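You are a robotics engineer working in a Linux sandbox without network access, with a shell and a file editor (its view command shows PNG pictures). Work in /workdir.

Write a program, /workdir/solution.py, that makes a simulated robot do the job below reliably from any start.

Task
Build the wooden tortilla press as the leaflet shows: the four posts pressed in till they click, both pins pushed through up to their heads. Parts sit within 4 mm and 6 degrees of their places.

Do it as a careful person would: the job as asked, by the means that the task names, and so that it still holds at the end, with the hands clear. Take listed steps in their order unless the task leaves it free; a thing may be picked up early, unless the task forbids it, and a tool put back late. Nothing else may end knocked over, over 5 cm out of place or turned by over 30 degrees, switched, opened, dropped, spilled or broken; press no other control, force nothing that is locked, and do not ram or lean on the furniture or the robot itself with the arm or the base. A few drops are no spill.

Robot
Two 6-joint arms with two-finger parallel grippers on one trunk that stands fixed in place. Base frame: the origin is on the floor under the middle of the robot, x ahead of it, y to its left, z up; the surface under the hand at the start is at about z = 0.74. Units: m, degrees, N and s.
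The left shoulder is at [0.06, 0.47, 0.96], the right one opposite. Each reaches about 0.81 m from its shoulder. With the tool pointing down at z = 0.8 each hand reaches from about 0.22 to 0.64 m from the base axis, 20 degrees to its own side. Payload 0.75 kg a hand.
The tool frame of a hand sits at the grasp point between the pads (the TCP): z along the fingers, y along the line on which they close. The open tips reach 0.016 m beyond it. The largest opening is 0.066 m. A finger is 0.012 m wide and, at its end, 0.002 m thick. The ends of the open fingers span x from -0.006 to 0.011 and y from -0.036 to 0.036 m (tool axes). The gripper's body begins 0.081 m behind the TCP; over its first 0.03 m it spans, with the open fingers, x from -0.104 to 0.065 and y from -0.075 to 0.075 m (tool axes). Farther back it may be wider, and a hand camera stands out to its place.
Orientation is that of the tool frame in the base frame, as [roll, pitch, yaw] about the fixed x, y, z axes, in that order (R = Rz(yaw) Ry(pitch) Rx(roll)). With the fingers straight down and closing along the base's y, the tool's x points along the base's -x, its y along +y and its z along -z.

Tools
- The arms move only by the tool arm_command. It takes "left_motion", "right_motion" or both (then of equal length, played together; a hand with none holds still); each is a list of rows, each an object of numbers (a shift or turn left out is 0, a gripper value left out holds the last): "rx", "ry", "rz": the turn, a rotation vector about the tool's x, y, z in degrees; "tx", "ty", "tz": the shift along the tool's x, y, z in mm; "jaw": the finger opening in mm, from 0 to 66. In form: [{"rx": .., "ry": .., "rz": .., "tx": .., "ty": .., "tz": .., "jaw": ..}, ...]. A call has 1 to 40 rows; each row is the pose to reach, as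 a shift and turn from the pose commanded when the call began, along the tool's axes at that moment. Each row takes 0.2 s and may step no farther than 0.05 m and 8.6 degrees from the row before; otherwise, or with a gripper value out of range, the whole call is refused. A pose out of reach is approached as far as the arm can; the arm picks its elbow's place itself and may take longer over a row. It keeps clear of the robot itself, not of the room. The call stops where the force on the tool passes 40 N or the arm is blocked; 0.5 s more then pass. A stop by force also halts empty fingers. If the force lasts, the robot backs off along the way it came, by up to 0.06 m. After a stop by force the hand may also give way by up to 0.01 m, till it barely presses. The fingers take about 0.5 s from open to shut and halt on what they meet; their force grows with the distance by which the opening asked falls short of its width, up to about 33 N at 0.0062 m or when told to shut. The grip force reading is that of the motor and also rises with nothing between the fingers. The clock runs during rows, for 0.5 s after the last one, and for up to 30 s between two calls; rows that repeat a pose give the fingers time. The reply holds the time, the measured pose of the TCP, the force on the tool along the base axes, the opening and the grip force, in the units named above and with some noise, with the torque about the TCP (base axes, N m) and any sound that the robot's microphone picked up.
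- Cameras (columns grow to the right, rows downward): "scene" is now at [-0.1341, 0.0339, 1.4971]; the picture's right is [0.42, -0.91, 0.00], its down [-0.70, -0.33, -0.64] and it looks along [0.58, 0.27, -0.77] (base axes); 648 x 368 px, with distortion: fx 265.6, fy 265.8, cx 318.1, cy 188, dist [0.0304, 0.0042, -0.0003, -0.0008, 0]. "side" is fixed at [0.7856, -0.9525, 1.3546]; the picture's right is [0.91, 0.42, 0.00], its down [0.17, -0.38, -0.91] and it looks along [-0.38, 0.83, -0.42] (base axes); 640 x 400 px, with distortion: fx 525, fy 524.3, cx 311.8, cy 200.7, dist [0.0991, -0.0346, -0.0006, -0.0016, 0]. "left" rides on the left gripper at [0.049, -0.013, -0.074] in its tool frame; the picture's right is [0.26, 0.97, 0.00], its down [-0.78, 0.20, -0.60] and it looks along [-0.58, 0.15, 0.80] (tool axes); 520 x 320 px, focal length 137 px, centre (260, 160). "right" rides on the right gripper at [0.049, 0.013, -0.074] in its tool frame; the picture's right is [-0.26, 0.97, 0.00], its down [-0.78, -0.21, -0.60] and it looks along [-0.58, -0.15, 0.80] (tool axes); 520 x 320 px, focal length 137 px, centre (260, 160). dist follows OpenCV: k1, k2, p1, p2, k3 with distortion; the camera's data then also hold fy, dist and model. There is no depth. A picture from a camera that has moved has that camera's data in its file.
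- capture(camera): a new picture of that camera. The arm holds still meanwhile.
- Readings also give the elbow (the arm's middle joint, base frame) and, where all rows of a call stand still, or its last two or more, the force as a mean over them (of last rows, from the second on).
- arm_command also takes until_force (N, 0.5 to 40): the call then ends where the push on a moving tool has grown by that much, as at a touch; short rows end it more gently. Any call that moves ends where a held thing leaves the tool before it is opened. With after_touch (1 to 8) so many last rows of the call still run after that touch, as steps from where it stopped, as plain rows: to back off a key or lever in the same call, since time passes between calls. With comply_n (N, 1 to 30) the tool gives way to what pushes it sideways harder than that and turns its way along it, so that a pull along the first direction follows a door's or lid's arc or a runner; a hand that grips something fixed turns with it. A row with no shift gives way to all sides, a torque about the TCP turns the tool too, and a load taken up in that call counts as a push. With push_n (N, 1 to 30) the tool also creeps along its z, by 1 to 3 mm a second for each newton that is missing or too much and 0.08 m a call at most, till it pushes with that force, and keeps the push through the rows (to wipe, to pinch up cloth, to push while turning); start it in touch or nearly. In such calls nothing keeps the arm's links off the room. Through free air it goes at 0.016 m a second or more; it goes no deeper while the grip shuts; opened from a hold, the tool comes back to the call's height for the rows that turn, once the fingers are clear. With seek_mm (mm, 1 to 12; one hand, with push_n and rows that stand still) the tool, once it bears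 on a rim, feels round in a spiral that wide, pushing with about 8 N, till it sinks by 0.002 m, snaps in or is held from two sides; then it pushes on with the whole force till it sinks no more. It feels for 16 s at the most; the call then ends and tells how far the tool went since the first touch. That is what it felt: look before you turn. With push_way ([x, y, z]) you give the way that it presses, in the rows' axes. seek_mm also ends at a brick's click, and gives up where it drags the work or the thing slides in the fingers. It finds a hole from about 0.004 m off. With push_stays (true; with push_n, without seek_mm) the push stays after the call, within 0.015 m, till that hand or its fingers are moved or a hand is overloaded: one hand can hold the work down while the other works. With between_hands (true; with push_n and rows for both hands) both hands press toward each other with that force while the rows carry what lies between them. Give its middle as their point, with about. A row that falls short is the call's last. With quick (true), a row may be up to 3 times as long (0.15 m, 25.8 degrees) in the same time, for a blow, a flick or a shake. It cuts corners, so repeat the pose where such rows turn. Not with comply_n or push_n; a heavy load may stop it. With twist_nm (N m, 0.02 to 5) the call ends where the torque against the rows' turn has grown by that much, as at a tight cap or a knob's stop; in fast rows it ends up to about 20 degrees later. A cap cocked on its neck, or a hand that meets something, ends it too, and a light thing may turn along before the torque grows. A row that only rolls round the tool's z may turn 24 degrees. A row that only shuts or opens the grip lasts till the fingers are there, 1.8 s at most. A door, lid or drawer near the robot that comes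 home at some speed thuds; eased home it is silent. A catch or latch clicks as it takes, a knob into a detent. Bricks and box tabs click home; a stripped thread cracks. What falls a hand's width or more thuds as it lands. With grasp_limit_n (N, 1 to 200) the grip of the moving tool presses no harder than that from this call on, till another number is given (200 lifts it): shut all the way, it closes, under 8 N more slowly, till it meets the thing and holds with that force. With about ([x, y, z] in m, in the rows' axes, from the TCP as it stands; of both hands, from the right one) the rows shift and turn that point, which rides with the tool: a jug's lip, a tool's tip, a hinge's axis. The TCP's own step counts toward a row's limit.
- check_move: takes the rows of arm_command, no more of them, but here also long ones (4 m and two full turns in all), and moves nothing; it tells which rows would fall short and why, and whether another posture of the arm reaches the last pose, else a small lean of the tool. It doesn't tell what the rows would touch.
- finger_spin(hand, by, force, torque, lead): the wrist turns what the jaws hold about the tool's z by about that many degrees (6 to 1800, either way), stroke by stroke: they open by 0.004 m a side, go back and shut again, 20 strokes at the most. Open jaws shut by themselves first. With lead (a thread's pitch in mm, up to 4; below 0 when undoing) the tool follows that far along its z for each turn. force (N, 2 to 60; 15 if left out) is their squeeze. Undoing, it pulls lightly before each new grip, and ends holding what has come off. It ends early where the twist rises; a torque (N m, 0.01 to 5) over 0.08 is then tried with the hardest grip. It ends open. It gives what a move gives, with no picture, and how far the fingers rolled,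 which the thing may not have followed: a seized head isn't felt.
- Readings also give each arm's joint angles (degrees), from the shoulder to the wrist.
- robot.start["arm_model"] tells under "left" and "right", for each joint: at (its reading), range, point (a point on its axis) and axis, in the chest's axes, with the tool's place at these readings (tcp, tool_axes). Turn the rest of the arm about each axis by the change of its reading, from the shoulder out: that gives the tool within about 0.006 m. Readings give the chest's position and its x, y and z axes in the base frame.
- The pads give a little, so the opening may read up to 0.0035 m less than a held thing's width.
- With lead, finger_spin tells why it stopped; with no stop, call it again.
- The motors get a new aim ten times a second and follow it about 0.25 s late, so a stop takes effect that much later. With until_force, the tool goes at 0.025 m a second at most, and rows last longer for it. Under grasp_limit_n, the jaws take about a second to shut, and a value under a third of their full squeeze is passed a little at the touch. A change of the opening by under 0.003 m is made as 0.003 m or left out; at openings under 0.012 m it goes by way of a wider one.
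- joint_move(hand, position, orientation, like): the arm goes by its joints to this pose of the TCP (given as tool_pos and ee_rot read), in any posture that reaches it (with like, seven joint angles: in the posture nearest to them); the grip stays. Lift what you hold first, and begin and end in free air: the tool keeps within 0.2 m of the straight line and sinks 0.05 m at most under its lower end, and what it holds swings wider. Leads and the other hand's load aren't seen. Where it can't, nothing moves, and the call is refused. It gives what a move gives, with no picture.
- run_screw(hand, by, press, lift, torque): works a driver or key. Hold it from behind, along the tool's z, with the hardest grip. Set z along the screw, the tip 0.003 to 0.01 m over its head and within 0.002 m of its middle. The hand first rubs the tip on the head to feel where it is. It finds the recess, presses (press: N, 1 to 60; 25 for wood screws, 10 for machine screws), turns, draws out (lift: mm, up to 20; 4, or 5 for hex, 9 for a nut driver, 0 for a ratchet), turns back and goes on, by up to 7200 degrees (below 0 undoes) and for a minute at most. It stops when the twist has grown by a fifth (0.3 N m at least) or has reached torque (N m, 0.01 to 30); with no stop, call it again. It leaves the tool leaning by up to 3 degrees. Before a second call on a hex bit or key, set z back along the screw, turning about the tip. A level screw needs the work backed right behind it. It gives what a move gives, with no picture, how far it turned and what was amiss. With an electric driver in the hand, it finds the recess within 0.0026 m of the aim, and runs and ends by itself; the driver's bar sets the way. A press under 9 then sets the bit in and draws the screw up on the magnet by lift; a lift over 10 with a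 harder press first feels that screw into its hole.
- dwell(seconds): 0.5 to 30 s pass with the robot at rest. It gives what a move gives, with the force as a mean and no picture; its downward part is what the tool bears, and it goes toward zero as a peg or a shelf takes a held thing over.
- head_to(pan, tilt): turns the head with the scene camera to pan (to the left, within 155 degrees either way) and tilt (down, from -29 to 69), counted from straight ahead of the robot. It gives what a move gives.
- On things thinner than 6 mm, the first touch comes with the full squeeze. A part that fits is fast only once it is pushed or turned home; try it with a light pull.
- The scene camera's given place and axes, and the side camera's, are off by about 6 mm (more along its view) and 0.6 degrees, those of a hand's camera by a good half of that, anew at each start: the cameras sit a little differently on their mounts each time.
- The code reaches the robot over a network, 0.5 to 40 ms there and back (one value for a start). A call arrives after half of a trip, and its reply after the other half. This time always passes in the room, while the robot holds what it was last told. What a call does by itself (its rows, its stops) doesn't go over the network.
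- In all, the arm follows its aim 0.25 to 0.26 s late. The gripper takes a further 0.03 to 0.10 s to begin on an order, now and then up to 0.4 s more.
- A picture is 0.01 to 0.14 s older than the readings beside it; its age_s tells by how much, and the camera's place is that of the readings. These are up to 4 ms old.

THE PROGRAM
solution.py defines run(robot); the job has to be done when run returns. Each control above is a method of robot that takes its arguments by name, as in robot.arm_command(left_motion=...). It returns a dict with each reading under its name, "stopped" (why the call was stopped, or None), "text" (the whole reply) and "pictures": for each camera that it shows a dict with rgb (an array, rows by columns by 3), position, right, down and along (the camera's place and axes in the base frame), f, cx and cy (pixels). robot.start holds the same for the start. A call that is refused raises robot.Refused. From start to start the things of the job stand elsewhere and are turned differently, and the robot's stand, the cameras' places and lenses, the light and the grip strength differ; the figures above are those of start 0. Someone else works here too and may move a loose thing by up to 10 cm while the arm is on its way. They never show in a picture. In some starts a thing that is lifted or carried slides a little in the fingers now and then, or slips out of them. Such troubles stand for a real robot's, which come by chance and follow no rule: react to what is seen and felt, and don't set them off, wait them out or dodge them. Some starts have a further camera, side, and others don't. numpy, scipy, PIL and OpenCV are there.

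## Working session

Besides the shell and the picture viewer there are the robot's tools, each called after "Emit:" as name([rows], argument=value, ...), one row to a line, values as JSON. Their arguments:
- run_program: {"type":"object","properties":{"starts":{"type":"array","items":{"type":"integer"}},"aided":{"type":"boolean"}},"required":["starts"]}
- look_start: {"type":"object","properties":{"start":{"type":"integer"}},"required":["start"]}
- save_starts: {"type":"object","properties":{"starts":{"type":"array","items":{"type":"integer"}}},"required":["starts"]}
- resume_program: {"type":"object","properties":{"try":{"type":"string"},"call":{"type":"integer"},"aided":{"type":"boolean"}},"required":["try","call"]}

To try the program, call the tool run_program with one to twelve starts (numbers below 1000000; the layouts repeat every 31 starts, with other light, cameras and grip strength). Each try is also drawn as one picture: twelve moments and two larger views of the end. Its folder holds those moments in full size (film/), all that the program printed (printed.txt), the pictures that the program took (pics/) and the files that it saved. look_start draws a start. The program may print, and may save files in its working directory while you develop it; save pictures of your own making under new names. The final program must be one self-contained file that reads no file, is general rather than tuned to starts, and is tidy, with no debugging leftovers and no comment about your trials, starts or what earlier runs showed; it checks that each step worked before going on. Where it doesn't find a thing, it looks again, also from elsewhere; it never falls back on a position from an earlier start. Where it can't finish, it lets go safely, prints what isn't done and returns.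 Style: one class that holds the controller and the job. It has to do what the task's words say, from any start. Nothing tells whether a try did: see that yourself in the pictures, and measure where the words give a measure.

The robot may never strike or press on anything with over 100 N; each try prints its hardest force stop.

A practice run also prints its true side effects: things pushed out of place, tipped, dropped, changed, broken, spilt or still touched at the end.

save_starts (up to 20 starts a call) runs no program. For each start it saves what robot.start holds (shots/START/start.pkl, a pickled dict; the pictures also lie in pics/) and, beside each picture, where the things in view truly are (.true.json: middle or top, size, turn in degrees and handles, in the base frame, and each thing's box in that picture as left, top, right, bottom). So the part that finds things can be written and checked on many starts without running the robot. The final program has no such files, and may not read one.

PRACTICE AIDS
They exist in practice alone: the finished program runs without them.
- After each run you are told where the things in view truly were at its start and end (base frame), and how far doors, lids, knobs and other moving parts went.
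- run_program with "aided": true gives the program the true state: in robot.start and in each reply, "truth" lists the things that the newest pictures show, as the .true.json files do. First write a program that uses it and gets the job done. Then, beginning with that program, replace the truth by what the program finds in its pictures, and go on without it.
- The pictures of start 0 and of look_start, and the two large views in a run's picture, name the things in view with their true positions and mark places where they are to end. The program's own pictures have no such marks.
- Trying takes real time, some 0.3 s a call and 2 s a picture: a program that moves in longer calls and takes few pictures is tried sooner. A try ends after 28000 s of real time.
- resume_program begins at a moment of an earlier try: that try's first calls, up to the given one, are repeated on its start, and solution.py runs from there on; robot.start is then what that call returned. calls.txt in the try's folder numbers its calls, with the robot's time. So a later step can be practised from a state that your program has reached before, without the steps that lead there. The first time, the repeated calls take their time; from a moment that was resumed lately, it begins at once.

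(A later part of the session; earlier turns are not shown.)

```bash
cd /workdir; cat src/c_vision.py src/cc_detect.py
```

```text
# ---------------------------------------------------------------- pictures

SHADES = np.array([[0.6], [0.15]])  # how bright an upright face is beside a level one: in the light, and away from it


def stated_pose(picture):
    pose = shift(picture["position"])
    pose[:3, :3] = Rotation.from_matrix(np.c_[picture["right"], picture["down"], picture["along"]]).as_matrix()
    return pose


def project(picture, points):
    """Pixels of points that are given in the camera's frame."""
    x, y = points[..., 0] / points[..., 2], points[..., 1] / points[..., 2]
    if "dist" in picture:
        k1, k2, p1, p2, k3 = picture["dist"]
        r = np.minimum(x * x + y * y, 3)
        grow = 1 + r * (k1 + r * (k2 + r * k3))
        x, y = x * grow + 2 * p1 * x * y + p2 * (r + 2 * x * x), y * grow + p1 * (r + 2 * y * y) + 2 * p2 * x * y
    return np.stack([picture["f"] * x + picture["cx"], picture.get("fy", picture["f"]) * y + picture["cy"]], -1) - 0.5


def in_frame(picture, pixels, border=3):
    return ((pixels > border) & (pixels < np.array(picture["rgb"].shape[1::-1]) - 1 - border)).all(-1)


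def cast(scene, eye, rays):
    """What each ray meets first among the scene's (model, pose) pairs and the table."""
    count = len(rays)
    hit = Record(depth=np.where(rays[:, 2] < -1e-3, (TABLE - eye[2]) / np.minimum(rays[:, 2], -1e-3), 9.0) + 0.006,
                 thing=np.full(count, -1), solid=np.zeros(count, int), normal=np.tile(Z, (count, 1)),
                 colour=np.tile(np.array(COLOURS["table"], float), (count, 1)))
    for k, (model, pose) in enumerate(scene):
        origin, ways = (eye - pose[:3, 3]) @ pose[:3, :3], rays @ pose[:3, :3]
        middle = model.middle - origin
        index = np.flatnonzero(middle @ middle - np.maximum(ways @ middle, 0) ** 2 < model.radius ** 2)
        for first in range(0, len(index), 2000):
            near = index[first:first + 2000]
            slope = (ways[near] @ model.planes[..., :3].reshape(-1, 3).T).reshape(len(near), *model.planes.shape[:2])
            slope[np.abs(slope) < 1e-9] = 1e-9
            reach = -(model.planes[..., :3] @ origin + model.planes[..., 3]) / slope
            entries = np.where(slope < 0, reach, -9)
            face, entry = entries.argmax(2), entries.max(2)
            entry[(entry > np.where(slope > 0, reach, 9).min(2)) | (entry < 0)] = 99
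            rows = np.flatnonzero(entry.min(1) < hit.depth[near])
            solid, near = entry[rows].argmin(1), near[rows]
            hit.depth[near], hit.thing[near], hit.solid[near] = entry[rows, solid], k, solid
            hit.normal[near] = model.planes[solid, face[rows, solid], :3] @ pose[:3, :3].T
            hit.colour[near] = model.colours[solid]
    return hit


def features(colours):
    """Brightness and two hues, scaled so that a change of light moves them little."""
    level = colours.sum(-1) / 3 + 15
    return np.stack([0.35 * np.log(level), (colours[..., 0] - colours[..., 1]) / level,
                     (colours[..., 1] - colours[..., 2]) / level], -1)


def shine_shifts(model, index, sight, pull):
    """Of a steel shaft only the shine has edges. Gives how far inside they tend to lie, in pixels, for either flank."""
    steel = (model.colours == COLOURS["steel"]).all(1)
    radial = model.edges[index, :3] * [1, 0, 1]
    flanks = np.cross(radial, sight)[:, 1:2] * [1, -1] > 0
    shifts = -0.4 * (pull * radial).sum(1) * steel[model.owner[index]]
    return (shifts[:, None] * flanks)[:, :2 * steel.any()]


def outline(picture, camera, scene, k, gap=2.0):
    """Samples of the edges of the scene's k-th thing that should show, about gap pixels apart."""
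    model, pose = scene[k]
    edges, relative = model.edges, inverse(camera) @ pose
    sight = edges[:, :3] - inverse(relative)[:3, 3]
    front = [(sight * edges[:, i:i + 3]).sum(1) < 0 for i in (6, 9)]
    sharp = (edges[:, 6:9] * edges[:, 9:12]).sum(1) < 0.6
    points = apply(relative, edges[:, :3])
    index = np.flatnonzero(((front[0] != front[1]) | (front[0] & sharp)) & (points[:, 2] > 0.01))
    points = points[index]
    pixels = project(picture, points)
    steps = project(picture, points + edges[index, 3:6] @ relative[:3, :3].T * edges[index, 12:]) - pixels
    run = np.cumsum(np.minimum(norm(steps, axis=1), gap)) // gap
    keep = in_frame(picture, pixels) & (np.diff(run, prepend=0) > 0)
    index, points, pixels, steps = index[keep], points[keep], pixels[keep], unit(steps[keep])
    normals = np.c_[-steps[:, 1], steps[:, 0]]
    distance, aside = norm(points, axis=1), np.c_[normals, np.zeros(len(index))] * 0.8 / picture["f"]
    rays = unit(np.vstack([points / points[:, 2:] + way * aside for way in (-1, 1)])) @ camera[:3, :3].T
    hit = Record(**{name: value.reshape(2, len(index), *value.shape[1:])
                    for name, value in vars(cast(scene, camera[:3, 3], rays)).items()})
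    slack = 0.002 + 3 * distance / picture["f"]
    own = (hit.thing == k) & (hit.solid == model.owner[index]) & (np.abs(hit.depth - distance) < 2 * slack)
    differs = (hit.colour[0] != hit.colour[1]).any(1) | (model.creases & (hit.normal.prod(0).sum(1) < 0.7))
    good = own.any(0) & differs & (own | (hit.depth > distance - 0.6 * slack)).all(0)
    lit = hit.colour[:, :, None] * (SHADES + (1 - SHADES) * np.clip(hit.normal[..., 2:, None], 0, 1))
    pull = picture["f"] / points[:, 2:] * np.c_[normals, -(normals * points[:, :2]).sum(1) / points[:, 2]]
    pull = pull @ relative[:3, :3]
    shine = shine_shifts(model, index, sight[index], pull)
    pixels = pixels + normals * shine.sum(1, keepdims=True)
    return Record(pixels=pixels[good], normals=normals[good], sides=lit[:, good], shine=shine[good],
                  jacobian=np.c_[pull, np.cross(edges[index, :3], pull)][good])


def responses(picture, edges, reach):
    """For places on each edge's normal, half a pixel apart: how much they look like that edge, the same by the plain
    step in colour, which peaks right on the edge, and the colours there."""
    offsets = np.arange(-reach - 1, reach + 1.01, 0.5)
    image = picture.setdefault("float", picture["rgb"].astype(np.float32))
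    colours = 0
    for aside in (-1, 0, 1):
        centres = edges.pixels + aside * edges.normals[:, ::-1] * [1, -1]
        grid = (centres[:, None] + edges.normals[:, None] * offsets[:, None]).astype(np.float32)
        colours = colours + cv2.remap(image, grid, None, cv2.INTER_LINEAR, borderMode=cv2.BORDER_REPLICATE) / 3
    seen = features(colours)
    step, likeness = seen[:, 4:] - seen[:, :-4], 0
    for expected in np.swapaxes(features(edges.sides[1]) - features(edges.sides[0]), 0, 1):
        scale = np.c_[np.full(len(expected), 0.2), np.repeat(0.1 + 0.22 * norm(expected[:, 1:], axis=1)[:, None], 2, 1)]
        actual, wanted = step / scale[:, None], (expected / scale)[:, None]
        part = np.clip((actual * wanted).sum(2) / ((wanted ** 2).sum(2) + 1e-6), 0.5, 1.4)
        likeness = np.maximum(likeness, np.exp(-0.5 * ((actual - part[..., None] * wanted) ** 2).sum(2)))
    return offsets[2:-2], norm(step, axis=2) * likeness, norm(colours[:, 4:] - colours[:, :-4], axis=2) * likeness, colours


def match(picture, edges, reach):
    """The offset in pixels and the strength of the best edge near each sample."""
    offsets, response, steep, colours = responses(picture, edges, reach)
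    rows = np.arange(len(response))
    peak = (steep >= np.roll(steep, 1, 1)) & (steep > np.roll(steep, -1, 1))
    peak[:, [0, -1]] = False
    best = (np.sqrt(response) * peak * np.exp(-0.5 * (offsets / reach) ** 2)).argmax(1)
    slope = np.einsum("nsc,nc->ns", colours[:, 3:-1] - colours[:, 1:-3], colours[rows, best + 4] - colours[rows, best])
    window = np.clip(best[:, None] + np.arange(-3, 4), 0, len(offsets) - 1)
    weight = np.maximum(slope[rows[:, None], window], 0)
    weight = np.maximum(weight - 0.3 * weight.max(1, keepdims=True), 0) + 1e-9
    return (weight * offsets[window]).sum(1) / weight.sum(1), response[rows, best] * peak[rows, best]


def root(covariance):
    values, vectors = np.linalg.eigh(covariance)
    return vectors * np.sqrt(np.maximum(values, 1e-14))


def search(picture, edges, factor):
    """The twist that lays the samples best on edges, by a random search that narrows. The factor is the root of the
    twist's covariance."""
    thin = slice(None, None, len(edges.pixels) // 200 + 1)
    edges = Record(pixels=edges.pixels[thin], normals=edges.normals[thin], sides=edges.sides[:, thin],
                   jacobian=edges.jacobian[thin])
    moves = (edges.jacobian @ factor).astype(np.float32)
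    scatter = np.percentile(norm(moves, axis=1), 80)
    if scatter < 0.7:
        return np.zeros(len(factor))
    reach = int(np.clip(3.5 * scatter, 4, 40))
    response = np.minimum(responses(picture, edges, reach)[1], 0.15).astype(np.float32)
    response[:, [0, -1]] = 0
    random = np.random.default_rng(0)
    trials = random.normal(size=(int(np.clip(400 * scatter, 400, 4000)), len(factor)))
    first = np.arange(len(moves)) * response.shape[1]
    for blur, scale in ((0.6, 0.5), (0.45, 0.3), (0.3, 0.15), (0.15, 0.08), (0, 0)):
        soft = cv2.GaussianBlur(response, (0, 1), max(1.0, blur * min(scatter, 12))).ravel()
        places = np.clip(2 * (trials.astype(np.float32) @ moves.T + reach) + 0.5, 0, 4 * reach).astype(int)
        score = soft[first + places].sum(1) - 0.03 * (trials ** 2).sum(1)
        best = np.vstack([trials[np.argsort(-score)[:19]], np.zeros(len(factor))])
        trials = np.vstack([best, np.repeat(best, 40, 0)
                            + scale * random.normal(size=(800, len(factor))) * random.random((800, 1))])
    return factor @ best[0]


def fit(picture, camera, scene, k, covariance, fewest=10):
    """Fits the scene's k-th thing to the picture. Gives the twist of the thing, its information matrix and how
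    many of its edges were met; None where too little of it shows. The shifts of a shine are fitted along."""
    model, pose = scene[k]

    def sample(twist):
        edges = outline(picture, camera, scene[:k] + [(model, pose @ from_twist(twist[:6]))] + scene[k + 1:], k)
        if len(twist) > 6:
            edges.pixels += edges.normals * (edges.shine @ twist[6:])[:, None]
        edges.jacobian = np.c_[edges.jacobian, edges.shine]
        return edges

    edges = sample(np.zeros(6))
    if len(edges.pixels) < fewest:
        return None
    extra = np.eye(edges.shine.shape[1])
    factor = block_diag(root(covariance), extra)
    twist = search(picture, edges, factor)
    for reach in (3, 2, 1.5) if twist.any() else (2,):
        edges = sample(twist) if twist.any() else edges
        if len(edges.pixels) < fewest:
            return None
        offsets, strength = match(picture, edges, reach)
        trust, start = np.clip(strength / 0.15, 0, 1) ** 2 * (strength > 0.025), twist
        for _ in range(6):
            misses = offsets - edges.jacobian @ (twist - start)
            weight = trust / (1 + (misses / (0.3 * reach)) ** 2) ** 2 / 0.6 ** 2
            information = edges.jacobian.T @ (edges.jacobian * weight[:, None])
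            evidence = edges.jacobian.T @ (weight * offsets) + information @ start
            twist = factor @ np.linalg.solve(factor.T @ information @ factor + np.eye(len(twist)), factor.T @ evidence)
    slack = np.clip(0.4 * MM * norm(edges.jacobian[:, :3], axis=1), 0.8, 1.3)
    met = np.clip((strength - 0.015) / 0.05, 0, 1) * (np.abs(offsets - edges.jacobian @ (twist - start)) < slack)
    plain = np.clip(norm(features(edges.sides[1, :, 0]) - features(edges.sides[0, :, 0]), axis=1) / 0.4, 0.25, 1)
    lost = information[:6, 6:] @ np.linalg.inv(information[6:, 6:] + extra) @ information[6:, :6]
    return Record(relative=inverse(camera) @ pose @ from_twist(twist[:6]), twist=twist[:6],
                  information=information[:6, :6] - lost, slope=(evidence - information @ twist)[:6], count=len(met),
                  share=met @ plain / plain.sum())



COLOUR_CELLS = (66, 190, 110)


def within(bounds, places, margin=0.0):
    return ((places[..., :2] > bounds[0] - margin) & (places[..., :2] < bounds[1] + margin)).all(-1)


def find_table(picture, camera):
    """The lowest and highest x and y of the table: the first long, straight edges on the way out from its middle.
    Its far edge is out of reach."""
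    def edge(way, start, end, span):
        values = np.arange(start, end, 0.004)
        spots = TABLE * Z + values[:, None, None] * way + np.linspace(*span, 80)[:, None] * np.abs(np.cross(Z, way))
        pixels = project(picture, apply(inverse(camera), spots)).astype(np.float32)
        seen = features(cv2.remap(picture["rgb"].astype(np.float32), pixels, None, cv2.INTER_LINEAR))
        steps = seen[5:] - seen[:-5]
        steps = np.percentile((steps * unit(np.median(steps, 1, keepdims=True))).sum(2), 25, axis=1)
        first = np.argmax(np.r_[steps[:-1] > 0.05, True])
        return (values[first + steps[first:first + 5].argmax()] + 0.01) * way.sum()

    return np.array([[edge(-X, -0.33, -0.14, (-0.25, 0.6)), edge(-Y, 0.15, 0.7, (0.3, 0.8))],
                     [0.86, edge(Y, 0.5, 1.05, (0.3, 0.8))]])


def pixel_rays(picture):
    """The way that each pixel looks, in the camera's frame."""
    height, width = picture["rgb"].shape[:2]
    pixels = np.stack(np.meshgrid(np.arange(width), np.arange(height)), -1).reshape(-1, 1, 2) + 0.5
    matrix = np.array([[picture["f"], 0, picture["cx"]], [0, picture.get("fy", picture["f"]), picture["cy"]], [0, 0, 1]])
    flat = cv2.undistortPoints(pixels, matrix, np.array(picture.get("dist", [0.0] * 5)))[:, 0]
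    return unit(np.c_[flat, np.ones(len(flat))])


def evened(picture, table):
    """The features of all pixels, with the light evened out by those that should show the table."""
    rgb, wanted = picture["rgb"].astype(np.float32) + 1, np.array(COLOURS["table"], np.float32)
    table = table.reshape(rgb.shape[:2])
    light = np.median(rgb[table] if table.sum() > 300 else rgb.reshape(-1, 3), 0)
    for scatter in ((0.12, 0.06, 0.06), (0.05, 0.03, 0.018)):
        miss = (features(rgb * wanted / light) - features(wanted)) / scatter
        weight = (table * np.exp(-0.5 * (miss ** 2).sum(2)))[..., None]
        sums = cv2.GaussianBlur(np.dstack([rgb * weight + light / 100, weight + 0.01]).astype(np.float32), (0, 0), 22)
        light = sums[..., :3] / sums[..., 3:]
    return features(rgb * wanted / light).reshape(-1, 3).astype(np.float32)


def colour_cells(seen):
    return np.ravel_multi_index(((seen - [0.9, -1.4, -0.3]) / 0.02).astype(int).T, COLOUR_CELLS, mode="clip")


@lru_cache(None)
def likelihood(colour, upward):
    """How likely each cell of features is on a face of this colour, in chance shade, glare and overexposure."""
    random, count = np.random.default_rng(0), 200000

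    def either(chance, usual, rare):
        return np.where(random.random((count, 1)) < chance, rare, usual)

    def normal(mean, scatter, columns=1):
        return random.normal(mean, scatter, (count, columns))

    shade = either(0.25 if upward else 0.85, normal(0.02, 0.1), normal(-0.6, 0.35))
    looks = colour * np.exp(shade * (1 + normal(1, 0.25) * [0, 0.25, 0.7]) + normal(0, 0.01 + (np.ptp(colour) / max(colour)) ** 3 / 8, 3))
    glare = either(0.3 if upward else 0.1, normal(0, 1500), normal(0, 100) ** 2) * np.exp(2 * shade)
    looks = np.minimum(np.sqrt(np.maximum(looks ** 2 + glare, 25)), normal(255, 35) * normal(1, 0.06, 3))
    mirrored = COLOURS["table"] * np.exp(shade * random.random((count, 1)))
    looks += either(0.3 if upward else 0.6, 0, np.abs(normal(0, 0.25))) * (mirrored - looks) + normal(0, 1.5, 3)
    cells = np.bincount(colour_cells(features(looks.clip(0))), minlength=np.prod(COLOUR_CELLS)).reshape(COLOUR_CELLS)
    return (gaussian_filter(cells.astype(np.float32), 0.6).ravel() / (count * 0.02 ** 3) + 0.01).astype(np.float16)


def read_view(picture, camera, scene, bounds):
    """What is left to explain in a picture: for each pixel its ray, how far off the scene lies there, its colour, and
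    how likely that colour is for the scene."""
    rays = pixel_rays(picture) @ camera[:3, :3].T
    hit = cast(scene, camera[:3, 3], rays)
    spots = camera[:3, 3] + rays * hit.depth[:, None]
    table = (hit.thing < 0) & within(bounds, spots, -0.015)
    seen, usual = evened(picture, table), np.zeros(len(rays), np.float32)
    cells, codes = colour_cells(seen), (hit.colour @ [2 ** 17, 2 ** 9, 2] + (hit.normal[:, 2] > 0.3)).astype(int)
    for code, first in zip(*np.unique(codes, return_index=True)):
        usual[codes == code] = likelihood(tuple(hit.colour[first]), code % 2)[cells[codes == code]]
    miss = seen - features(np.array(COLOURS["table"], np.float32))
    plain = miss[table & (norm(miss / [0.08, 0.06, 0.04], axis=1) < 1)]
    grain = (plain.T @ plain + 0.01 * np.eye(3)) / (len(plain) + 30)
    bare = np.exp(-0.5 * (miss @ np.linalg.inv(grain) * miss).sum(1)) / np.sqrt(np.linalg.det(2 * np.pi * grain))
    usual = np.where(hit.thing < 0, 0.3 * likelihood(COLOURS["table"], False)[cells] + bare, usual)
    odd = np.isin(hit.colour[:, 2], [COLOURS["paper"][2], COLOURS["robot"][2]]).reshape(picture["rgb"].shape[:2])
    trusted = within(bounds, spots, -0.005) > cv2.dilate(odd.astype(np.uint8), np.ones((9, 9))).ravel()
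    return Record(picture=picture, camera=camera, rays=rays, depth=hit.depth, cells=cells, usual=usual + 0.1,
                  most=np.where(trusted, 3, 0.2))


def evidence(view, model):
    """For each solid, its sides and its top, how much each pixel speaks for it. Paper may be printed on."""
    maps = {colour: [np.log(likelihood(colour, upward)[view.cells] / view.usual)
                     .clip(-1 if colour == COLOURS["paper"] else -3, view.most) for upward in (False, True)]
            for colour in set(map(tuple, model.colours))}
    return np.array([maps[tuple(colour)] for colour in model.colours], np.float32)


def rough_score(view, shape, maps, poses, thin=1):
    """How well each pose of the shape explains the picture, by points on its surface."""
    samples, relative = shape.surface, (inverse(view.camera) @ poses).astype(np.float32)
    points = apply(relative, samples.points[::thin].astype(np.float32))
    points[..., 2] = np.maximum(points[..., 2], 0.02)
    facing = -np.einsum("hnc,hnc->hn", points, samples.normals[::thin] @ np.swapaxes(relative[:, :3, :3], 1, 2))
    pixels = project(view.picture, points) + 0.5
    index = np.where(in_frame(view.picture, pixels, 0), pixels.astype(int) @ [1, view.picture["rgb"].shape[1]], -1)
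    shows = (facing > 0) & (index >= 0) & (norm(points, axis=2) < view.depth[index] + 0.005)
    upward = (poses[:, 2, :3] @ samples.normals[::thin].T > 0.3).astype(int)
    area = facing / points[..., 2] ** 3 * samples.area * thin * view.picture["f"] ** 2
    return (maps[samples.solids[::thin], upward, index] * area * shows).sum(1)


def exact_score(view, model, maps, pose):
    """How well the model explains the picture, pixel by pixel."""
    middle = apply(pose, model.middle[None])[0] - view.camera[:3, 3]
    near = np.flatnonzero(middle @ middle - np.maximum(view.rays @ middle, 0) ** 2 < model.radius ** 2)
    hit = cast([(model, pose)], view.camera[:3, 3], view.rays[near])
    shows = (hit.thing == 0) & (hit.depth < view.depth[near] + 0.005)
    return maps[hit.solid, (hit.normal[:, 2] > 0.3).astype(int), near][shows].sum()


def suggest(view, shape, maps, level, allowed, count):
    """The likeliest poses in which the shape lies about, unlike each other. The function level gives the height of
    what lies under places, and allowed tells where it may be."""
    random, eye = np.random.default_rng(0), view.camera[:3, 3]

    def lying(ways, places):
        return shift(np.c_[places[:, :2], level(places)]) @ turn(Z, places[:, 2]) @ shape.lies[ways]

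    spots = eye + view.rays * (view.depth - 0.02)[:, None]
    chance = cv2.blur(maps[0].max(0).reshape(view.picture["rgb"].shape[:2]), (3, 3)).ravel().clip(0) ** 3
    chance *= allowed(spots, shape.model.radius) * (spots[:, 2] < TABLE + 0.05 + shape.model.radius)
    if not chance.any():
        return []
    seeds = random.choice(len(chance), 5000, p=chance / chance.sum(dtype=float))
    ways, places = random.integers(len(shape.lies), size=len(seeds)), np.c_[spots[seeds, :2], random.random(len(seeds)) * 360]
    own = random.choice(shape.surface.points[shape.surface.solids == 0], len(seeds))
    own = apply(lying(ways, places), own[:, None])[:, 0]
    places[:, :2] += (eye + view.rays[seeds] * ((own[:, 2] - eye[2]) / np.minimum(view.rays[seeds, 2], -0.01))[:, None] - own)[:, :2]
    size, extents = shape.model.radius, np.ptp(apply(shape.lies, shape.model.corners), axis=1)
    extents[:, 2] = 70 * extents[:, :2].min(1) / extents[:, :2].max(1)
    for thin, keep, scale in ((4, 120, 0.4), (3, 60, 0.25), (2, 40, 0.15), (1, 25, 0.1), (1, 20, 0.05), (1, count, 0)):
        score = rough_score(view, shape, maps, lying(ways, places), thin)
        score[~allowed(places, 0)] = 0
        kept, free = [], score > 0
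        while free.any() and len(kept) < keep:
            kept.append(np.argmax(score * free))
            apart = places - places[kept[-1]]
            free &= (ways != ways[kept[-1]]) | (norm(apart[:, :2], axis=1) > size / 2) | (np.cos(np.radians(apart[:, 2])) < 0.85)
        if not kept or not scale:
            return list(lying(ways[kept], places[kept])) if kept else []
        noise = random.normal(size=(len(kept), 25, 3)) * np.linspace(0, 1, 25)[:, None] ** 2 * extents[ways[kept], None]
        noise = apply(turn(Z, places[kept, 2]), scale * noise)
        ways, places = np.repeat(ways[kept], 25), (places[kept][:, None] + noise).reshape(-1, 3)
```

```bash
cd /workdir; cat dev/log.py dev/snap.py dev/e6.py dev/why.py dev/sub.py; cat dev/rep.sh; cat mk mkdev
```

```text
class Logged:
    def __init__(s,robot):
        s.r=robot;s.start=robot.start;s.Refused=robot.Refused;s.n=0;s.t=robot.start.get('time',0);s.f=open('log.txt','w');s.calls=[];s.truth=[];s.last=robot.start
    def say(s,*a): print('%3d %5.0f'%(s.n,s.t),*a,file=s.f,flush=True)
    def __getattr__(s,name):
        def call(**kw):
            try: r=getattr(s.r,name)(**kw)
            except s.Refused as e: s.say('   !! refused',name,e);raise
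            s.n+=1;s.t=r.get('time',s.t)
            if name=='capture': s.truth=r.get('truth') or []
            else: s.last=r
            s.calls.append((s.n,name,kw,{k:v for k,v in r.items() if k!='pictures'}))
            snd=[l for l in r['text'].split('\n') if any(w in l.lower() for w in('sound','heard','click','thud','note','seek','felt'))]
            if r.get('stopped') or snd: s.say('   !!',name,r.get('stopped'),snd)
            return r
        return call
def _nm(x): return getattr(x,'side',None) or getattr(x,'name',None) or getattr(x,'kind',None) or getattr(getattr(x,'arm',0),'side',None) or ''
def trace(cls,*names):
    for n in names:
        def wrap(f,n=n):
            def g(self,*a,**k):
                self.robot.say(n,*map(_nm,a))
                return f(self,*a,**k)
            return g
        setattr(cls,n,wrap(getattr(cls,n)))
def timed(cls,*names):
    for n in names:
        def wrap(f,n=n):
            def g(self,*a,**k):
                t=time.process_time();r=f(self,*a,**k);t=time.process_time()-t
                if t>3: self.robot.say('     cpu',n,'%.1f'%t)
                return r
            return g
        setattr(cls,n,wrap(getattr(cls,n)))
class Dev(PressBuilder):
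    def __init__(s,robot):
        s.snaps={};s.tops={};s.res=[];PressBuilder.__init__(s,Logged(robot));s.say=s.robot.say
    def err(s,t): return '[%.0fmm %.0fd]'%truth_error(s,t,s.robot.truth) if s.robot.truth else ''
    def photograph(s,name):
        p=PressBuilder.photograph(s,name);s.snaps[s.robot.n]=(state(s),[],name);return p
    def study(s,picture,focus=()):
        name=[k for k,c in s.cameras.items() if c is picture['camera']][0]
        s.snaps[s.robot.n]=(state(s),[i for i,t in enumerate(s.things) if among(t,focus)],name)
        s.res=[];PressBuilder.study(s,picture,focus);s.say('  look',name,' '.join(s.res))
    def sight(s,picture,thing,in_focus,guess=None):
        r=PressBuilder.sight(s,picture,thing,in_focus,guess)
        if in_focus or (r and r.count>40 and not thing.seen): s.res.append('%s%s:%s'%('*' if in_focus else '',thing.kind.replace(' ','_'),'%.2f/%d'%(r.share,r.count)+('(%.1fmm %.1fd)'%(norm(r.twist[:3])*1e3,np.degrees(norm(r.twist[3:]))) if in_focus else '') if r else 'none')+(s.err(thing) if not thing.seen else ''))
        return r
    def detect(s,picture,thing,near=None):
        r=PressBuilder.detect(s,picture,thing,near);s.say('  detect',thing.kind,'%.2f'%r,s.middle(thing)*1e3 if r else '',s.err(thing) if r else '');return r
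    def settle(s,arm,tool,tolerance=1.0*MM,point=TIP,tries=4,way=np.zeros(3)):
        n=s.robot.n;r=PressBuilder.settle(s,arm,tool,tolerance,point,tries,way);m=inverse(tool)@s.pose(arm)
        if s.robot.n-n>=tries and norm(apply(m,point[None])-point)>2*tolerance: s.say('  settle',s.robot.n-n,'calls miss',(apply(m,point[None])-point)[0]*1e3,np.degrees(to_twist(m)[3:]))
        return r
    def close_on(s,arm,part,hold):
        s.say('  close: miss',to_twist(inverse(hold.grip)@s.relative(arm,part)[0])*[1e3,1e3,1e3,57,57,57],'grip at',hold.grip[:3,3]*1e3,'z',hold.grip[:3,2].round(1),'w',hold.width,'cost %.1f'%hold.cost)
        PressBuilder.close_on(s,arm,part,hold);s.say('  closed %.1f'%(arm.opening*1e3),s.robot.last[arm.side+'_grip_force'])
    def drag(s,route):
        s.say('drag',route.part.kind,route.hold.arm.side,'clutch' if route.hold.opening else 'hook','from',s.middle(route.part)*1e3,'by',route.first*1e3,'whole',route.whole*1e3,'cost %.1f'%route.cost)
        PressBuilder.drag(s,route);s.say('  dragged to',s.middle(route.part)*1e3)
    def where(s,step,part):
        like=s.likeness(step,part)[0]
        return 'off %s rot %s'%(s.offset(step,part)*1e3,np.degrees(to_twist(step.place@like@inverse(s.relative(part,s.host(step))[0]))[3:])*-1)
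    def true_where(s,step,part):
        B=[t for t in s.robot.truth if t['name']=='press base'];T=[t for t in s.robot.truth if NAMES.get(t['name'])==part.kind]
        if not B or not T: return ''
        T=min(T,key=lambda t:norm(t['centre']-s.middle(part)));P=truth_poses(B[0])[1][0]
        return 'mid est %s true %s yaw %.0f tilt %.0f base %s %s'%(apply(s.relative(part,s.base)[0],part.shape.model.middle[None])[0]*1e3,apply(inverse(P),np.array([T['centre']]))[0]*1e3,(T['yaw']-B[0]['yaw']+90)%180-90,T['tilt'],B[0]['centre'][:2],B[0]['yaw'])
    def advance(s,job,back,force=0.0,aside=np.zeros(3),straight=True):
        PressBuilder.advance(s,job,back,force,aside,straight);a=job.arm
        s.say('  adv to %.0f F%.0f:'%(back*1e3,force),s.where(job.step,job.part),'F',s.pose(s.base)[:3,:3].T@a.force,'w %.1f'%(a.opening*1e3))
    def observe(s,job):
        PressBuilder.observe(s,job);s.say('    ',s.true_where(job.step,job.part))
    def appraise(s,step,part):
        try: PressBuilder.appraise(s,step,part)
        finally: s.say('appraised',step.name,part.done,s.where(step,part),s.true_where(step,part))
    def attempt(s,step,troubled):
        s.tops[s.robot.n]=(state(s),str(troubled or ''));s.dump();s.say('ATTEMPT',step.name)
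        r=PressBuilder.attempt(s,step,troubled)
        if r and not isinstance(r,Setback): s.say('CRASH',''.join(traceback.format_exception(r)))
        if r: s.say('SETBACK',r,'@',' > '.join(f.name for f in traceback.extract_tb(r.__traceback__) if f.name not in('g','attempt')))
        return r
    def dump(s):
        pickle.dump(dict(calls=s.robot.calls,snaps=s.snaps,tops=s.tops,lenses={k:{a:b for a,b in p.items() if a!='float'} for k,p in s.lenses.items()}),open('log.pkl','wb'))
def resumed(robot):
    """a Dev at the ATTEMPT call of the run named in tmp/resume.txt (or in tmp/resume_<time>.txt), or None"""
    if 'arm_model' in robot.start and robot.start.get('time',1)==0: return None
    best=None
    for line in open('/workdir/tmp/resume.txt').read().strip().split('\n'):
        run,n=line.split();n=int(n);L=pickle.load(open(f'/workdir/runs/{run}/log.pkl','rb'));c=[c[3] for c in L['calls'] if c[0]<=n and 'time' in c[3]][-1]
        d=abs(c['time']-robot.start.get('time',c['time']))
        if not best or d<best[0]: best=(d,run,n,L)
    d,run,n,L=best
    st=pickle.load(open('/workdir/shots/0/start.pkl','rb'));st['pictures']=L['lenses']
    b=Dev(Record(start=st,Refused=robot.Refused));b.robot.r=robot;restore(b,L['tops'][n][0] if n in L['tops'] else L['snaps'][n][0]);b.robot.n=n
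    b.robot.calls=[c for c in L['calls'] if c[0]<=n];b.robot.last=[c[3] for c in b.robot.calls if c[1]!='capture'][-1];b.robot.truth=robot.start.get('truth',[])
    b.robot.first=L['tops'][n][1] if n in L['tops'] else ''
    b.say('resumed',run,n,d);return b

import pickle,time,traceback,copy,io,zlib
np.set_printoptions(suppress=True,precision=1,linewidth=220)
def state(b):
    ids={id(v):('shape',k) for k,v in SHAPES.items()};ids.update({id(s):('step',s.name) for s in STEPS})
    class P(pickle.Pickler):
        def persistent_id(s,o): return ids.get(id(o))
    d={k:v for k,v in vars(b).items() if k not in('robot','lenses','snaps','say','res','tops')};d['covariance']=np.triu(d['covariance']).astype(np.float32)
    f=io.BytesIO();P(f).dump(d);return zlib.compress(f.getvalue(),1)
def restore(b,S):
    class U(pickle.Unpickler):
        def persistent_load(s,p): return SHAPES[p[1]] if p[0]=='shape' else [x for x in STEPS if x.name==p[1]][0]
    d=U(io.BytesIO(zlib.decompress(S))).load();c=d['covariance'].astype(float);d['covariance']=c+np.triu(c,1).T
    for a in d['arms'].values():
        for k,v in vars(b.arms[a.side]).items(): vars(a).setdefault(k,v)
    for t,u in zip(d['things'],b.things):
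        for k,v in vars(u).items(): vars(t).setdefault(k,v)
    vars(b).update(d)

trace(PressBuilder,'pick','hand_over','approach','enter','press','lower','slide','regrip','set_down','recover','locate','confirm','take_stock','calibrate','finish','release','withdraw')
timed(PressBuilder,'plan_drag','onward','plan_pick','plan_handover','detect','study','inspect','set_down')
def run(robot):
    b=resumed(robot)
    try:
        if b and b.robot.first:
            try: b.recover()
            except Setback as e: b.say('SETBACK in first recover',e)
        b=b or Dev(robot);b.build();b.say('END',[s.name for s in b.left_to_do()])
    except Exception: b.say('CRASH',traceback.format_exc());print('CRASH')
    b.dump()
import sys
from dev.view import *
for a in sys.argv[1:]:
    run,n=a.split(':');n=int(n);b=top(run,n);step=b.left_to_do()[0]
    print('==',a,step.name,'wall',b.wall,'errors',{s:x.errors[:6].round(1).tolist() for s,x in b.arms.items()})
    parts=[t for t in b.things if t.kind==step.kind and t.parent is None];on=b.onward(step,parts[0])
    print(' onward',{s:(round(float(c.min()),1),int(np.isfinite(c).sum())) for s,c in on.items()},'direct',{s:round(float(b.place_costs(x,step,parts[0]).min()),1) for s,x in b.arms.items()})
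    for p in parts:
        zero={s:np.zeros(len(p.shape.grips)) for s in b.arms}
        print(' part',b.middle(p),'yaw',np.degrees(np.arctan2(b.pose(p)[1,2],b.pose(p)[0,2])).round(),'up',b.pose(p)[2,:3],'pick',b.plan_pick(p,on).cost,'any pick',b.plan_pick(p,zero).cost,'drags',p.drags)
        H=b.drag_holds(p);print('  holds',[(h.arm.side,h.opening,len(h.cost),h.cost.min().round(1)) for h in H])
        R=b.drag_routes(p);print('  routes',len(R),[round(r.cost,1) for r in R[:200:20]])
        r=b.plan_drag(p,on,1000);print('  drag',r and (r.cost,r.first,r.whole,r.hold.cost))
import re,glob
def _files(f): return [('/workdir/'+f)] if f else sorted(glob.glob('/workdir/src/*.py'))
def sub(a,b,f=None,all=False):
    fs=[x for x in _files(f) if a in open(x).read()];assert len(fs)==1 or (all and fs),(a,fs)
    for x in fs:
        s=open(x).read();assert all or s.count(a)==1,('multi',a);open(x,'w').write(s.replace(a,b))
def redef(name,new,f=None):
    """replace a method or function by name"""
    fs=[x for x in _files(f) if re.search(r'^(    )?def '+name+r'\(',open(x).read(),re.M)];assert len(fs)==1,(name,fs)
    s=open(fs[0]).read()
    m=re.search(r'^    def '+name+r'\(.*?(?=^    (def |@|# ---)|^\S|\Z)',s,re.S|re.M) or re.search(r'^def '+name+r'\(.*?(?=^[^\s]|\Z)',s,re.S|re.M)
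    old=m.group(0);tail=old[len(old.rstrip('\n')):]
    open(fs[0],'w').write(s[:m.start()]+(new.strip('\n')+tail if new.strip() else '')+s[m.end():])
#!/bin/bash
# dev/rep.sh RUN : short report of a batch
for d in runs/$1_start*; do echo "== $d $(grep -E ' END' $d/log.txt) drags $(grep -cE '^ *[0-9]+ +[0-9]+ drag' $d/log.txt) regrips $(grep -c ' regrip ' $d/log.txt | head -1)"; grep -E "SETBACK|CRASH|!!" $d/log.txt | grep -v "snap" | cut -c1-170; done
#!/bin/bash
# ./mk [dev files...] : builds solution.py
cd /workdir; cat $(ls src/*.py | LC_ALL=C sort) "$@" > solution.py
#!/bin/bash
cd /workdir; ./mk dev/truth.py dev/snap.py dev/log.py ${1:-dev/e6.py}
```

```bash
cd /workdir; sed -n '/pin of the plate/,$p' runs/020_start53/log.txt | cut -c1-230 | head -70; echo; awk '$1>=405 && $1<=450' runs/020_start47/log.txt | cut -c1-230
```

```text
317   485 ATTEMPT pin of the plate
317   485      cpu onward 8.6
317   485 pick pin left
319   497   look left *pin:0.72/130(0.2mm 1.1d)
321   499   look left *pin:0.82/130(0.6mm 0.9d)
325   502   close: miss [-0.3  1.2 -1.3 -0.1  0.1  0.2] grip at [-3.2 -8.5 12. ] z [ 0.2 -0.5 -0.8] w 0.0185 cost 5.5
326   504   closed 17.5 32.1
328   506   look left 
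328   506 approach left pin of the plate
331   512   look left *base:none[5mm 0d]
331   512      mid est [-98.9 -96.3  32.2] true [-99. -97.  33.] yaw 2 tilt 32 base [0.508, 0.171] 90.0
333   517   look right *base:0.96/89(0.2mm 0.3d) *pin:0.89/76(1.1mm 0.2d)
333   517 enter left
337   521   look left *base:0.95/13(0.1mm 0.0d)
338   521   look right *base:0.94/87(0.1mm 0.2d) *pin:0.87/80(1.3mm 0.7d)
338   521      mid est [-102.2  -86.1   31.6] true [-103.  -88.   33.] yaw 1 tilt 32 base [0.508, 0.171] 90.0
340   524   adv to 72 F0: off [  1.2 -73.1  -0.2] rot [-0.2  0.1 -0. ] F [-4.5 -7.6 -3.5] w 17.5
341   525   adv to 69 F1: off [  0.4 -68.   -0.2] rot [ 0.3 -0.1  0. ] F [-3.  -8.3 -2.9] w 17.5
342   525   look left *base:0.97/45(0.8mm 0.4d)
343   525   look right *base:0.91/88(0.4mm 0.2d) *pin:0.80/77(0.9mm 0.2d)
343   525 slide left 
344   527   adv to 56 F0: off [  0.5 -57.9   0.8] rot [-0.2 -0.  -0.1] F [-4.9 -7.5 -3. ] w 17.5
345   527   look left *base:0.98/52(0.8mm 0.7d)
346   527   look right *base:0.91/87(0.3mm 0.2d) *pin:0.73/70(1.0mm 0.3d)
347   529   adv to 50 F0: off [  0.4 -50.2   0.2] rot [-0.3 -0.1 -0.3] F [-4.9 -7.6 -4.5] w 17.5
348   529   look left *base:0.94/60(2.0mm 0.9d)
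349   529   look right *base:0.95/87(0.3mm 0.2d) *pin:0.67/67(0.2mm 0.6d)
349   529 release left
355   540   look left *pin:0.95/67(0.9mm 1.1d) *base:0.98/67(0.5mm 0.0d)
355   540 appraised pin of the plate False off [  0.2 -50.8   1.3] rot [ 3.8  0.  -0.6] mid est [-102.   -50.3   29.2] true [-101.  -50.   30.] yaw 1 tilt 30 base [0.508, 0.171] 90.0
355   540 ATTEMPT pin of the plate
355   540 regrip pin of the plate pin
355   540 SETBACK no hand gets at the pin of the plate @ carry_out > regrip
355   540 ATTEMPT pin of the plate
355   540 recover
355   540 withdraw left
357   542 withdraw right
359   543 regrip pin of the plate pin
359   543 SETBACK no hand gets at the pin of the plate @ carry_out > regrip
359   543 ATTEMPT pin of the plate
359   543 recover
359   543 withdraw left
361   545 withdraw right
363   546 regrip pin of the plate pin
363   546 SETBACK no hand gets at the pin of the plate @ carry_out > regrip
363   546 ATTEMPT pin of the plate
363   546 recover
363   546 withdraw left
365   548 withdraw right
367   549 regrip pin of the plate pin
367   549 SETBACK no hand gets at the pin of the plate @ carry_out > regrip
367   549 ATTEMPT pin of the plate
367   549 recover
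367   549 withdraw left
369   551 withdraw right
371   552 regrip pin of the plate pin
371   552 SETBACK no hand gets at the pin of the plate @ carry_out > regrip
371   552 ATTEMPT pin of the plate
371   552 recover
371   552 withdraw left
373   554 withdraw right
375   556 regrip pin of the plate pin
375   556 SETBACK no hand gets at the pin of the plate @ carry_out > regrip
375   556 ATTEMPT pin of the plate
375   556 recover
375   556 withdraw left
377   557 withdraw right
379   559 regrip pin of the plate pin
379   559 SETBACK no hand gets at the pin of the plate @ carry_out > regrip
379   559 ATTEMPT pin of the plate

407   624   close: miss [ 0.2  0.3  0.5 -0.   0.1  0. ] grip at [ 0. 40. 12.] z [ 0.  0. -1.] w 0.0078 cost 1.4
408   625   closed 6.6 31.2
410   627   look right 
410   627 approach right pin of the lever
412   630   look right *base:0.96/171(0.5mm 0.1d)
412   630      mid est [100.  -97.9  78.7] true [100.3 -97.9  78. ] yaw 0 tilt 30 base [0.379, 0.094] -93.0
415   636   look left *pin:0.71/79(0.5mm 0.6d) *base:0.97/36(0.4mm 0.2d)
415   636 enter right
417   638   look right *base:0.94/186(0.5mm 0.1d)
418   638   look left *pin:0.87/80(0.3mm 0.2d) *base:0.96/37(0.3mm 0.2d)
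418   638      mid est [103.  -85.2  80. ] true [102.6 -84.7  79. ] yaw -1 tilt 30 base [0.379, 0.094] -93.0
421   642   adv to 72 F0: off [ -0.7 -73.9   0.2] rot [0.2 0.2 0. ] F [ 5.6 -3.8  0.5] w 6.6
422   643   adv to 69 F1: off [  0.3 -63.9   1.1] rot [0.9 0.  0.1] F [ 2.  -4.  -1.5] w 6.6
423   643   look right *base:0.84/262(0.5mm 0.1d)
424   643   look left *pin:0.91/69(0.5mm 0.4d) *base:0.95/36(0.3mm 0.2d)
424   643 slide right 
425   645   adv to 50 F0: off [ -0.4 -51.1  -0. ] rot [-0.  -0.   0.2] F [ 4.8 -2.8  0.3] w 6.6
426   645   look right *base:0.74/181(0.3mm 0.1d)
427   645   look left *pin:0.81/58(0.4mm 0.3d) *base:0.94/36(0.3mm 0.2d)
427   645 release right
434   655   look right *base:0.95/238(0.3mm 0.2d) *pin:0.86/72(1.7mm 0.9d)
434   655 appraised pin of the lever False off [  0.2 -51.    1.5] rot [ 4.2  0.  -0.8] mid est [101.2 -50.5  78. ] true [100.8 -50.8  78. ] yaw 1 tilt 28 base [0.379, 0.094] -93.0
434   655 ATTEMPT pin of the lever
434   655 regrip pin of the lever pin
436   662    !! arm_command stopped in row 15 (left hand): the force on the tool passed its limit at 46 N (the readings are from after the stop); the commanded pose is now the measured one []
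436   662 SETBACK stopped in row 15 (left hand): the force on the tool passed its limit at 46 N (the readings are from after the stop); the commanded pose is now the measured one @ carry_out > regrip > take > travel > travel_to > 
436   662 ATTEMPT pin of the lever
436   662 recover
436   662 withdraw left
440   667 withdraw right
442   668 regrip pin of the lever pin
445   675   look left plate:0.40/151[15mm 0d] *pin:0.76/71(12.6mm 1.4d) tall_post:0.25/59[16mm 0d]
448   678   look left *pin:0.77/81(1.5mm 1.2d) tall_post:0.13/47[15mm 1d] tall_post:0.25/80[15mm 0d]
```

```bash
cd /workdir; cat dev/view.py; cat dev/calls.py
```

```text
import sys,os
from dev.load import *
from PIL import Image
exec(open('/workdir/dev/snap.py').read())
from dev.mont import mont
_c={}
def runlog(run):
    if run not in _c: _c[run]=pickle.load(open(f'/workdir/runs/{run}/log.pkl','rb'))
    return _c[run]
def loadpic(run,n,cam):
    caps=[c[0] for c in runlog(run)['calls'] if c[1]=='capture' and c[2]['camera']==cam];fs=sorted(glob.glob(f'/workdir/runs/{run}/pics/*_{cam}.png'),key=lambda f:int(os.path.basename(f).split('_')[0]))
    f=fs[len(fs)-len(caps):][caps.index(n)][:-4] if n else fs[0][:-4];j=json.load(open(f+'.json'));p=dict(j);p['rgb']=np.array(Image.open(f+'.png').convert('RGB'));return p
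def at(run,n):
    L=runlog(run);S,foc,cam=L['snaps'][n];s=int(run.split('start')[1])%31
    st=pickle.load(open(f'/workdir/shots/{s}/start.pkl','rb'));st['pictures']=L['lenses']
    b=PressBuilder(Record(start=st));restore(b,S);p=loadpic(run,n,cam);p['camera']=b.cameras[cam];return b,p,[b.things[i] for i in foc]
def top(run,n):
    L=runlog(run);st=pickle.load(open('/workdir/shots/0/start.pkl','rb'));st['pictures']=L['lenses']
    b=PressBuilder(Record(start=st));restore(b,L['tops'][n][0] if n in L['tops'] else L['snaps'][n][0]);return b
def truth_at(run,n): return [c[3].get('truth',[]) for c in runlog(run)['calls'] if c[0]<=n and c[1]=='capture'][-1]
def overlay(b,p,things=None,f=3,crop=None,pad=25):
    im=cv2.resize(p['rgb'][...,::-1],None,fx=f,fy=f,interpolation=cv2.INTER_CUBIC);px=[]
    for t in things or b.known():
        e=outline(p,b.pose(p['camera']),b.scene(t),0)
        if len(e.pixels)<2: continue
        d,s=match(p,e,1.5);px+=list(e.pixels)
        for u,dd,ss in zip(e.pixels,d,s):
            col=(255,0,0) if ss<.035 else (0,255,0) if abs(dd)<.8 else (255,0,255)
            cv2.circle(im,tuple(np.round(((u+.5)*f-.5)*8).astype(int)),8,col,-1,cv2.LINE_AA,3)
    if crop:
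        m=(np.min(px,0)+np.max(px,0))/2 if px else np.array([260,100]);x0=int(np.clip(m[0]-crop[0]/2,0,im.shape[1]/f-crop[0])*f);y0=int(np.clip(m[1]-crop[1]/2,0,im.shape[0]/f-crop[1])*f)
        im=im[y0:y0+crop[1]*f,x0:x0+crop[0]*f]
    return im
if __name__=='__main__':
    # run:n[:kind] ...
    ims=[];f=int(os.environ.get('F',3));W=os.environ.get('W','170,130');crop=tuple(map(int,W.split(','))) if W!='0' else None
    for a in sys.argv[1:]:
        run,n,*k=a.split(':');b,p,foc=at(run,int(n));b.study(p,foc)
        th=[t for t in b.known() if t.kind.replace(' ','_') in k] if k and k!=['all'] else None if k else foc
        if k and len(k)==2 and k[1].isdigit(): th=[th[int(k[1])]]
        ims.append(overlay(b,p,th,f,crop))
    mont(ims,int(os.environ.get('N',3)),labels=sys.argv[1:])
from dev.view import *
run,side,a,b=sys.argv[1:5]
for n,name,kw,r in runlog(run)['calls']:
    if int(a)<=n<=int(b) and name!='capture': print(n,name[:5],len(kw.get(side+'_motion',[])),'%.0f'%r['time'],np.array(r[side+'_tool_pos'])*1e3,np.array(r[side+'_ee_rot']),'F',np.array(r[side+'_wrist_force']),'w %.1f'%(r[side+'_gripper_width']*1e3),r[side+'_grip_force'])
```

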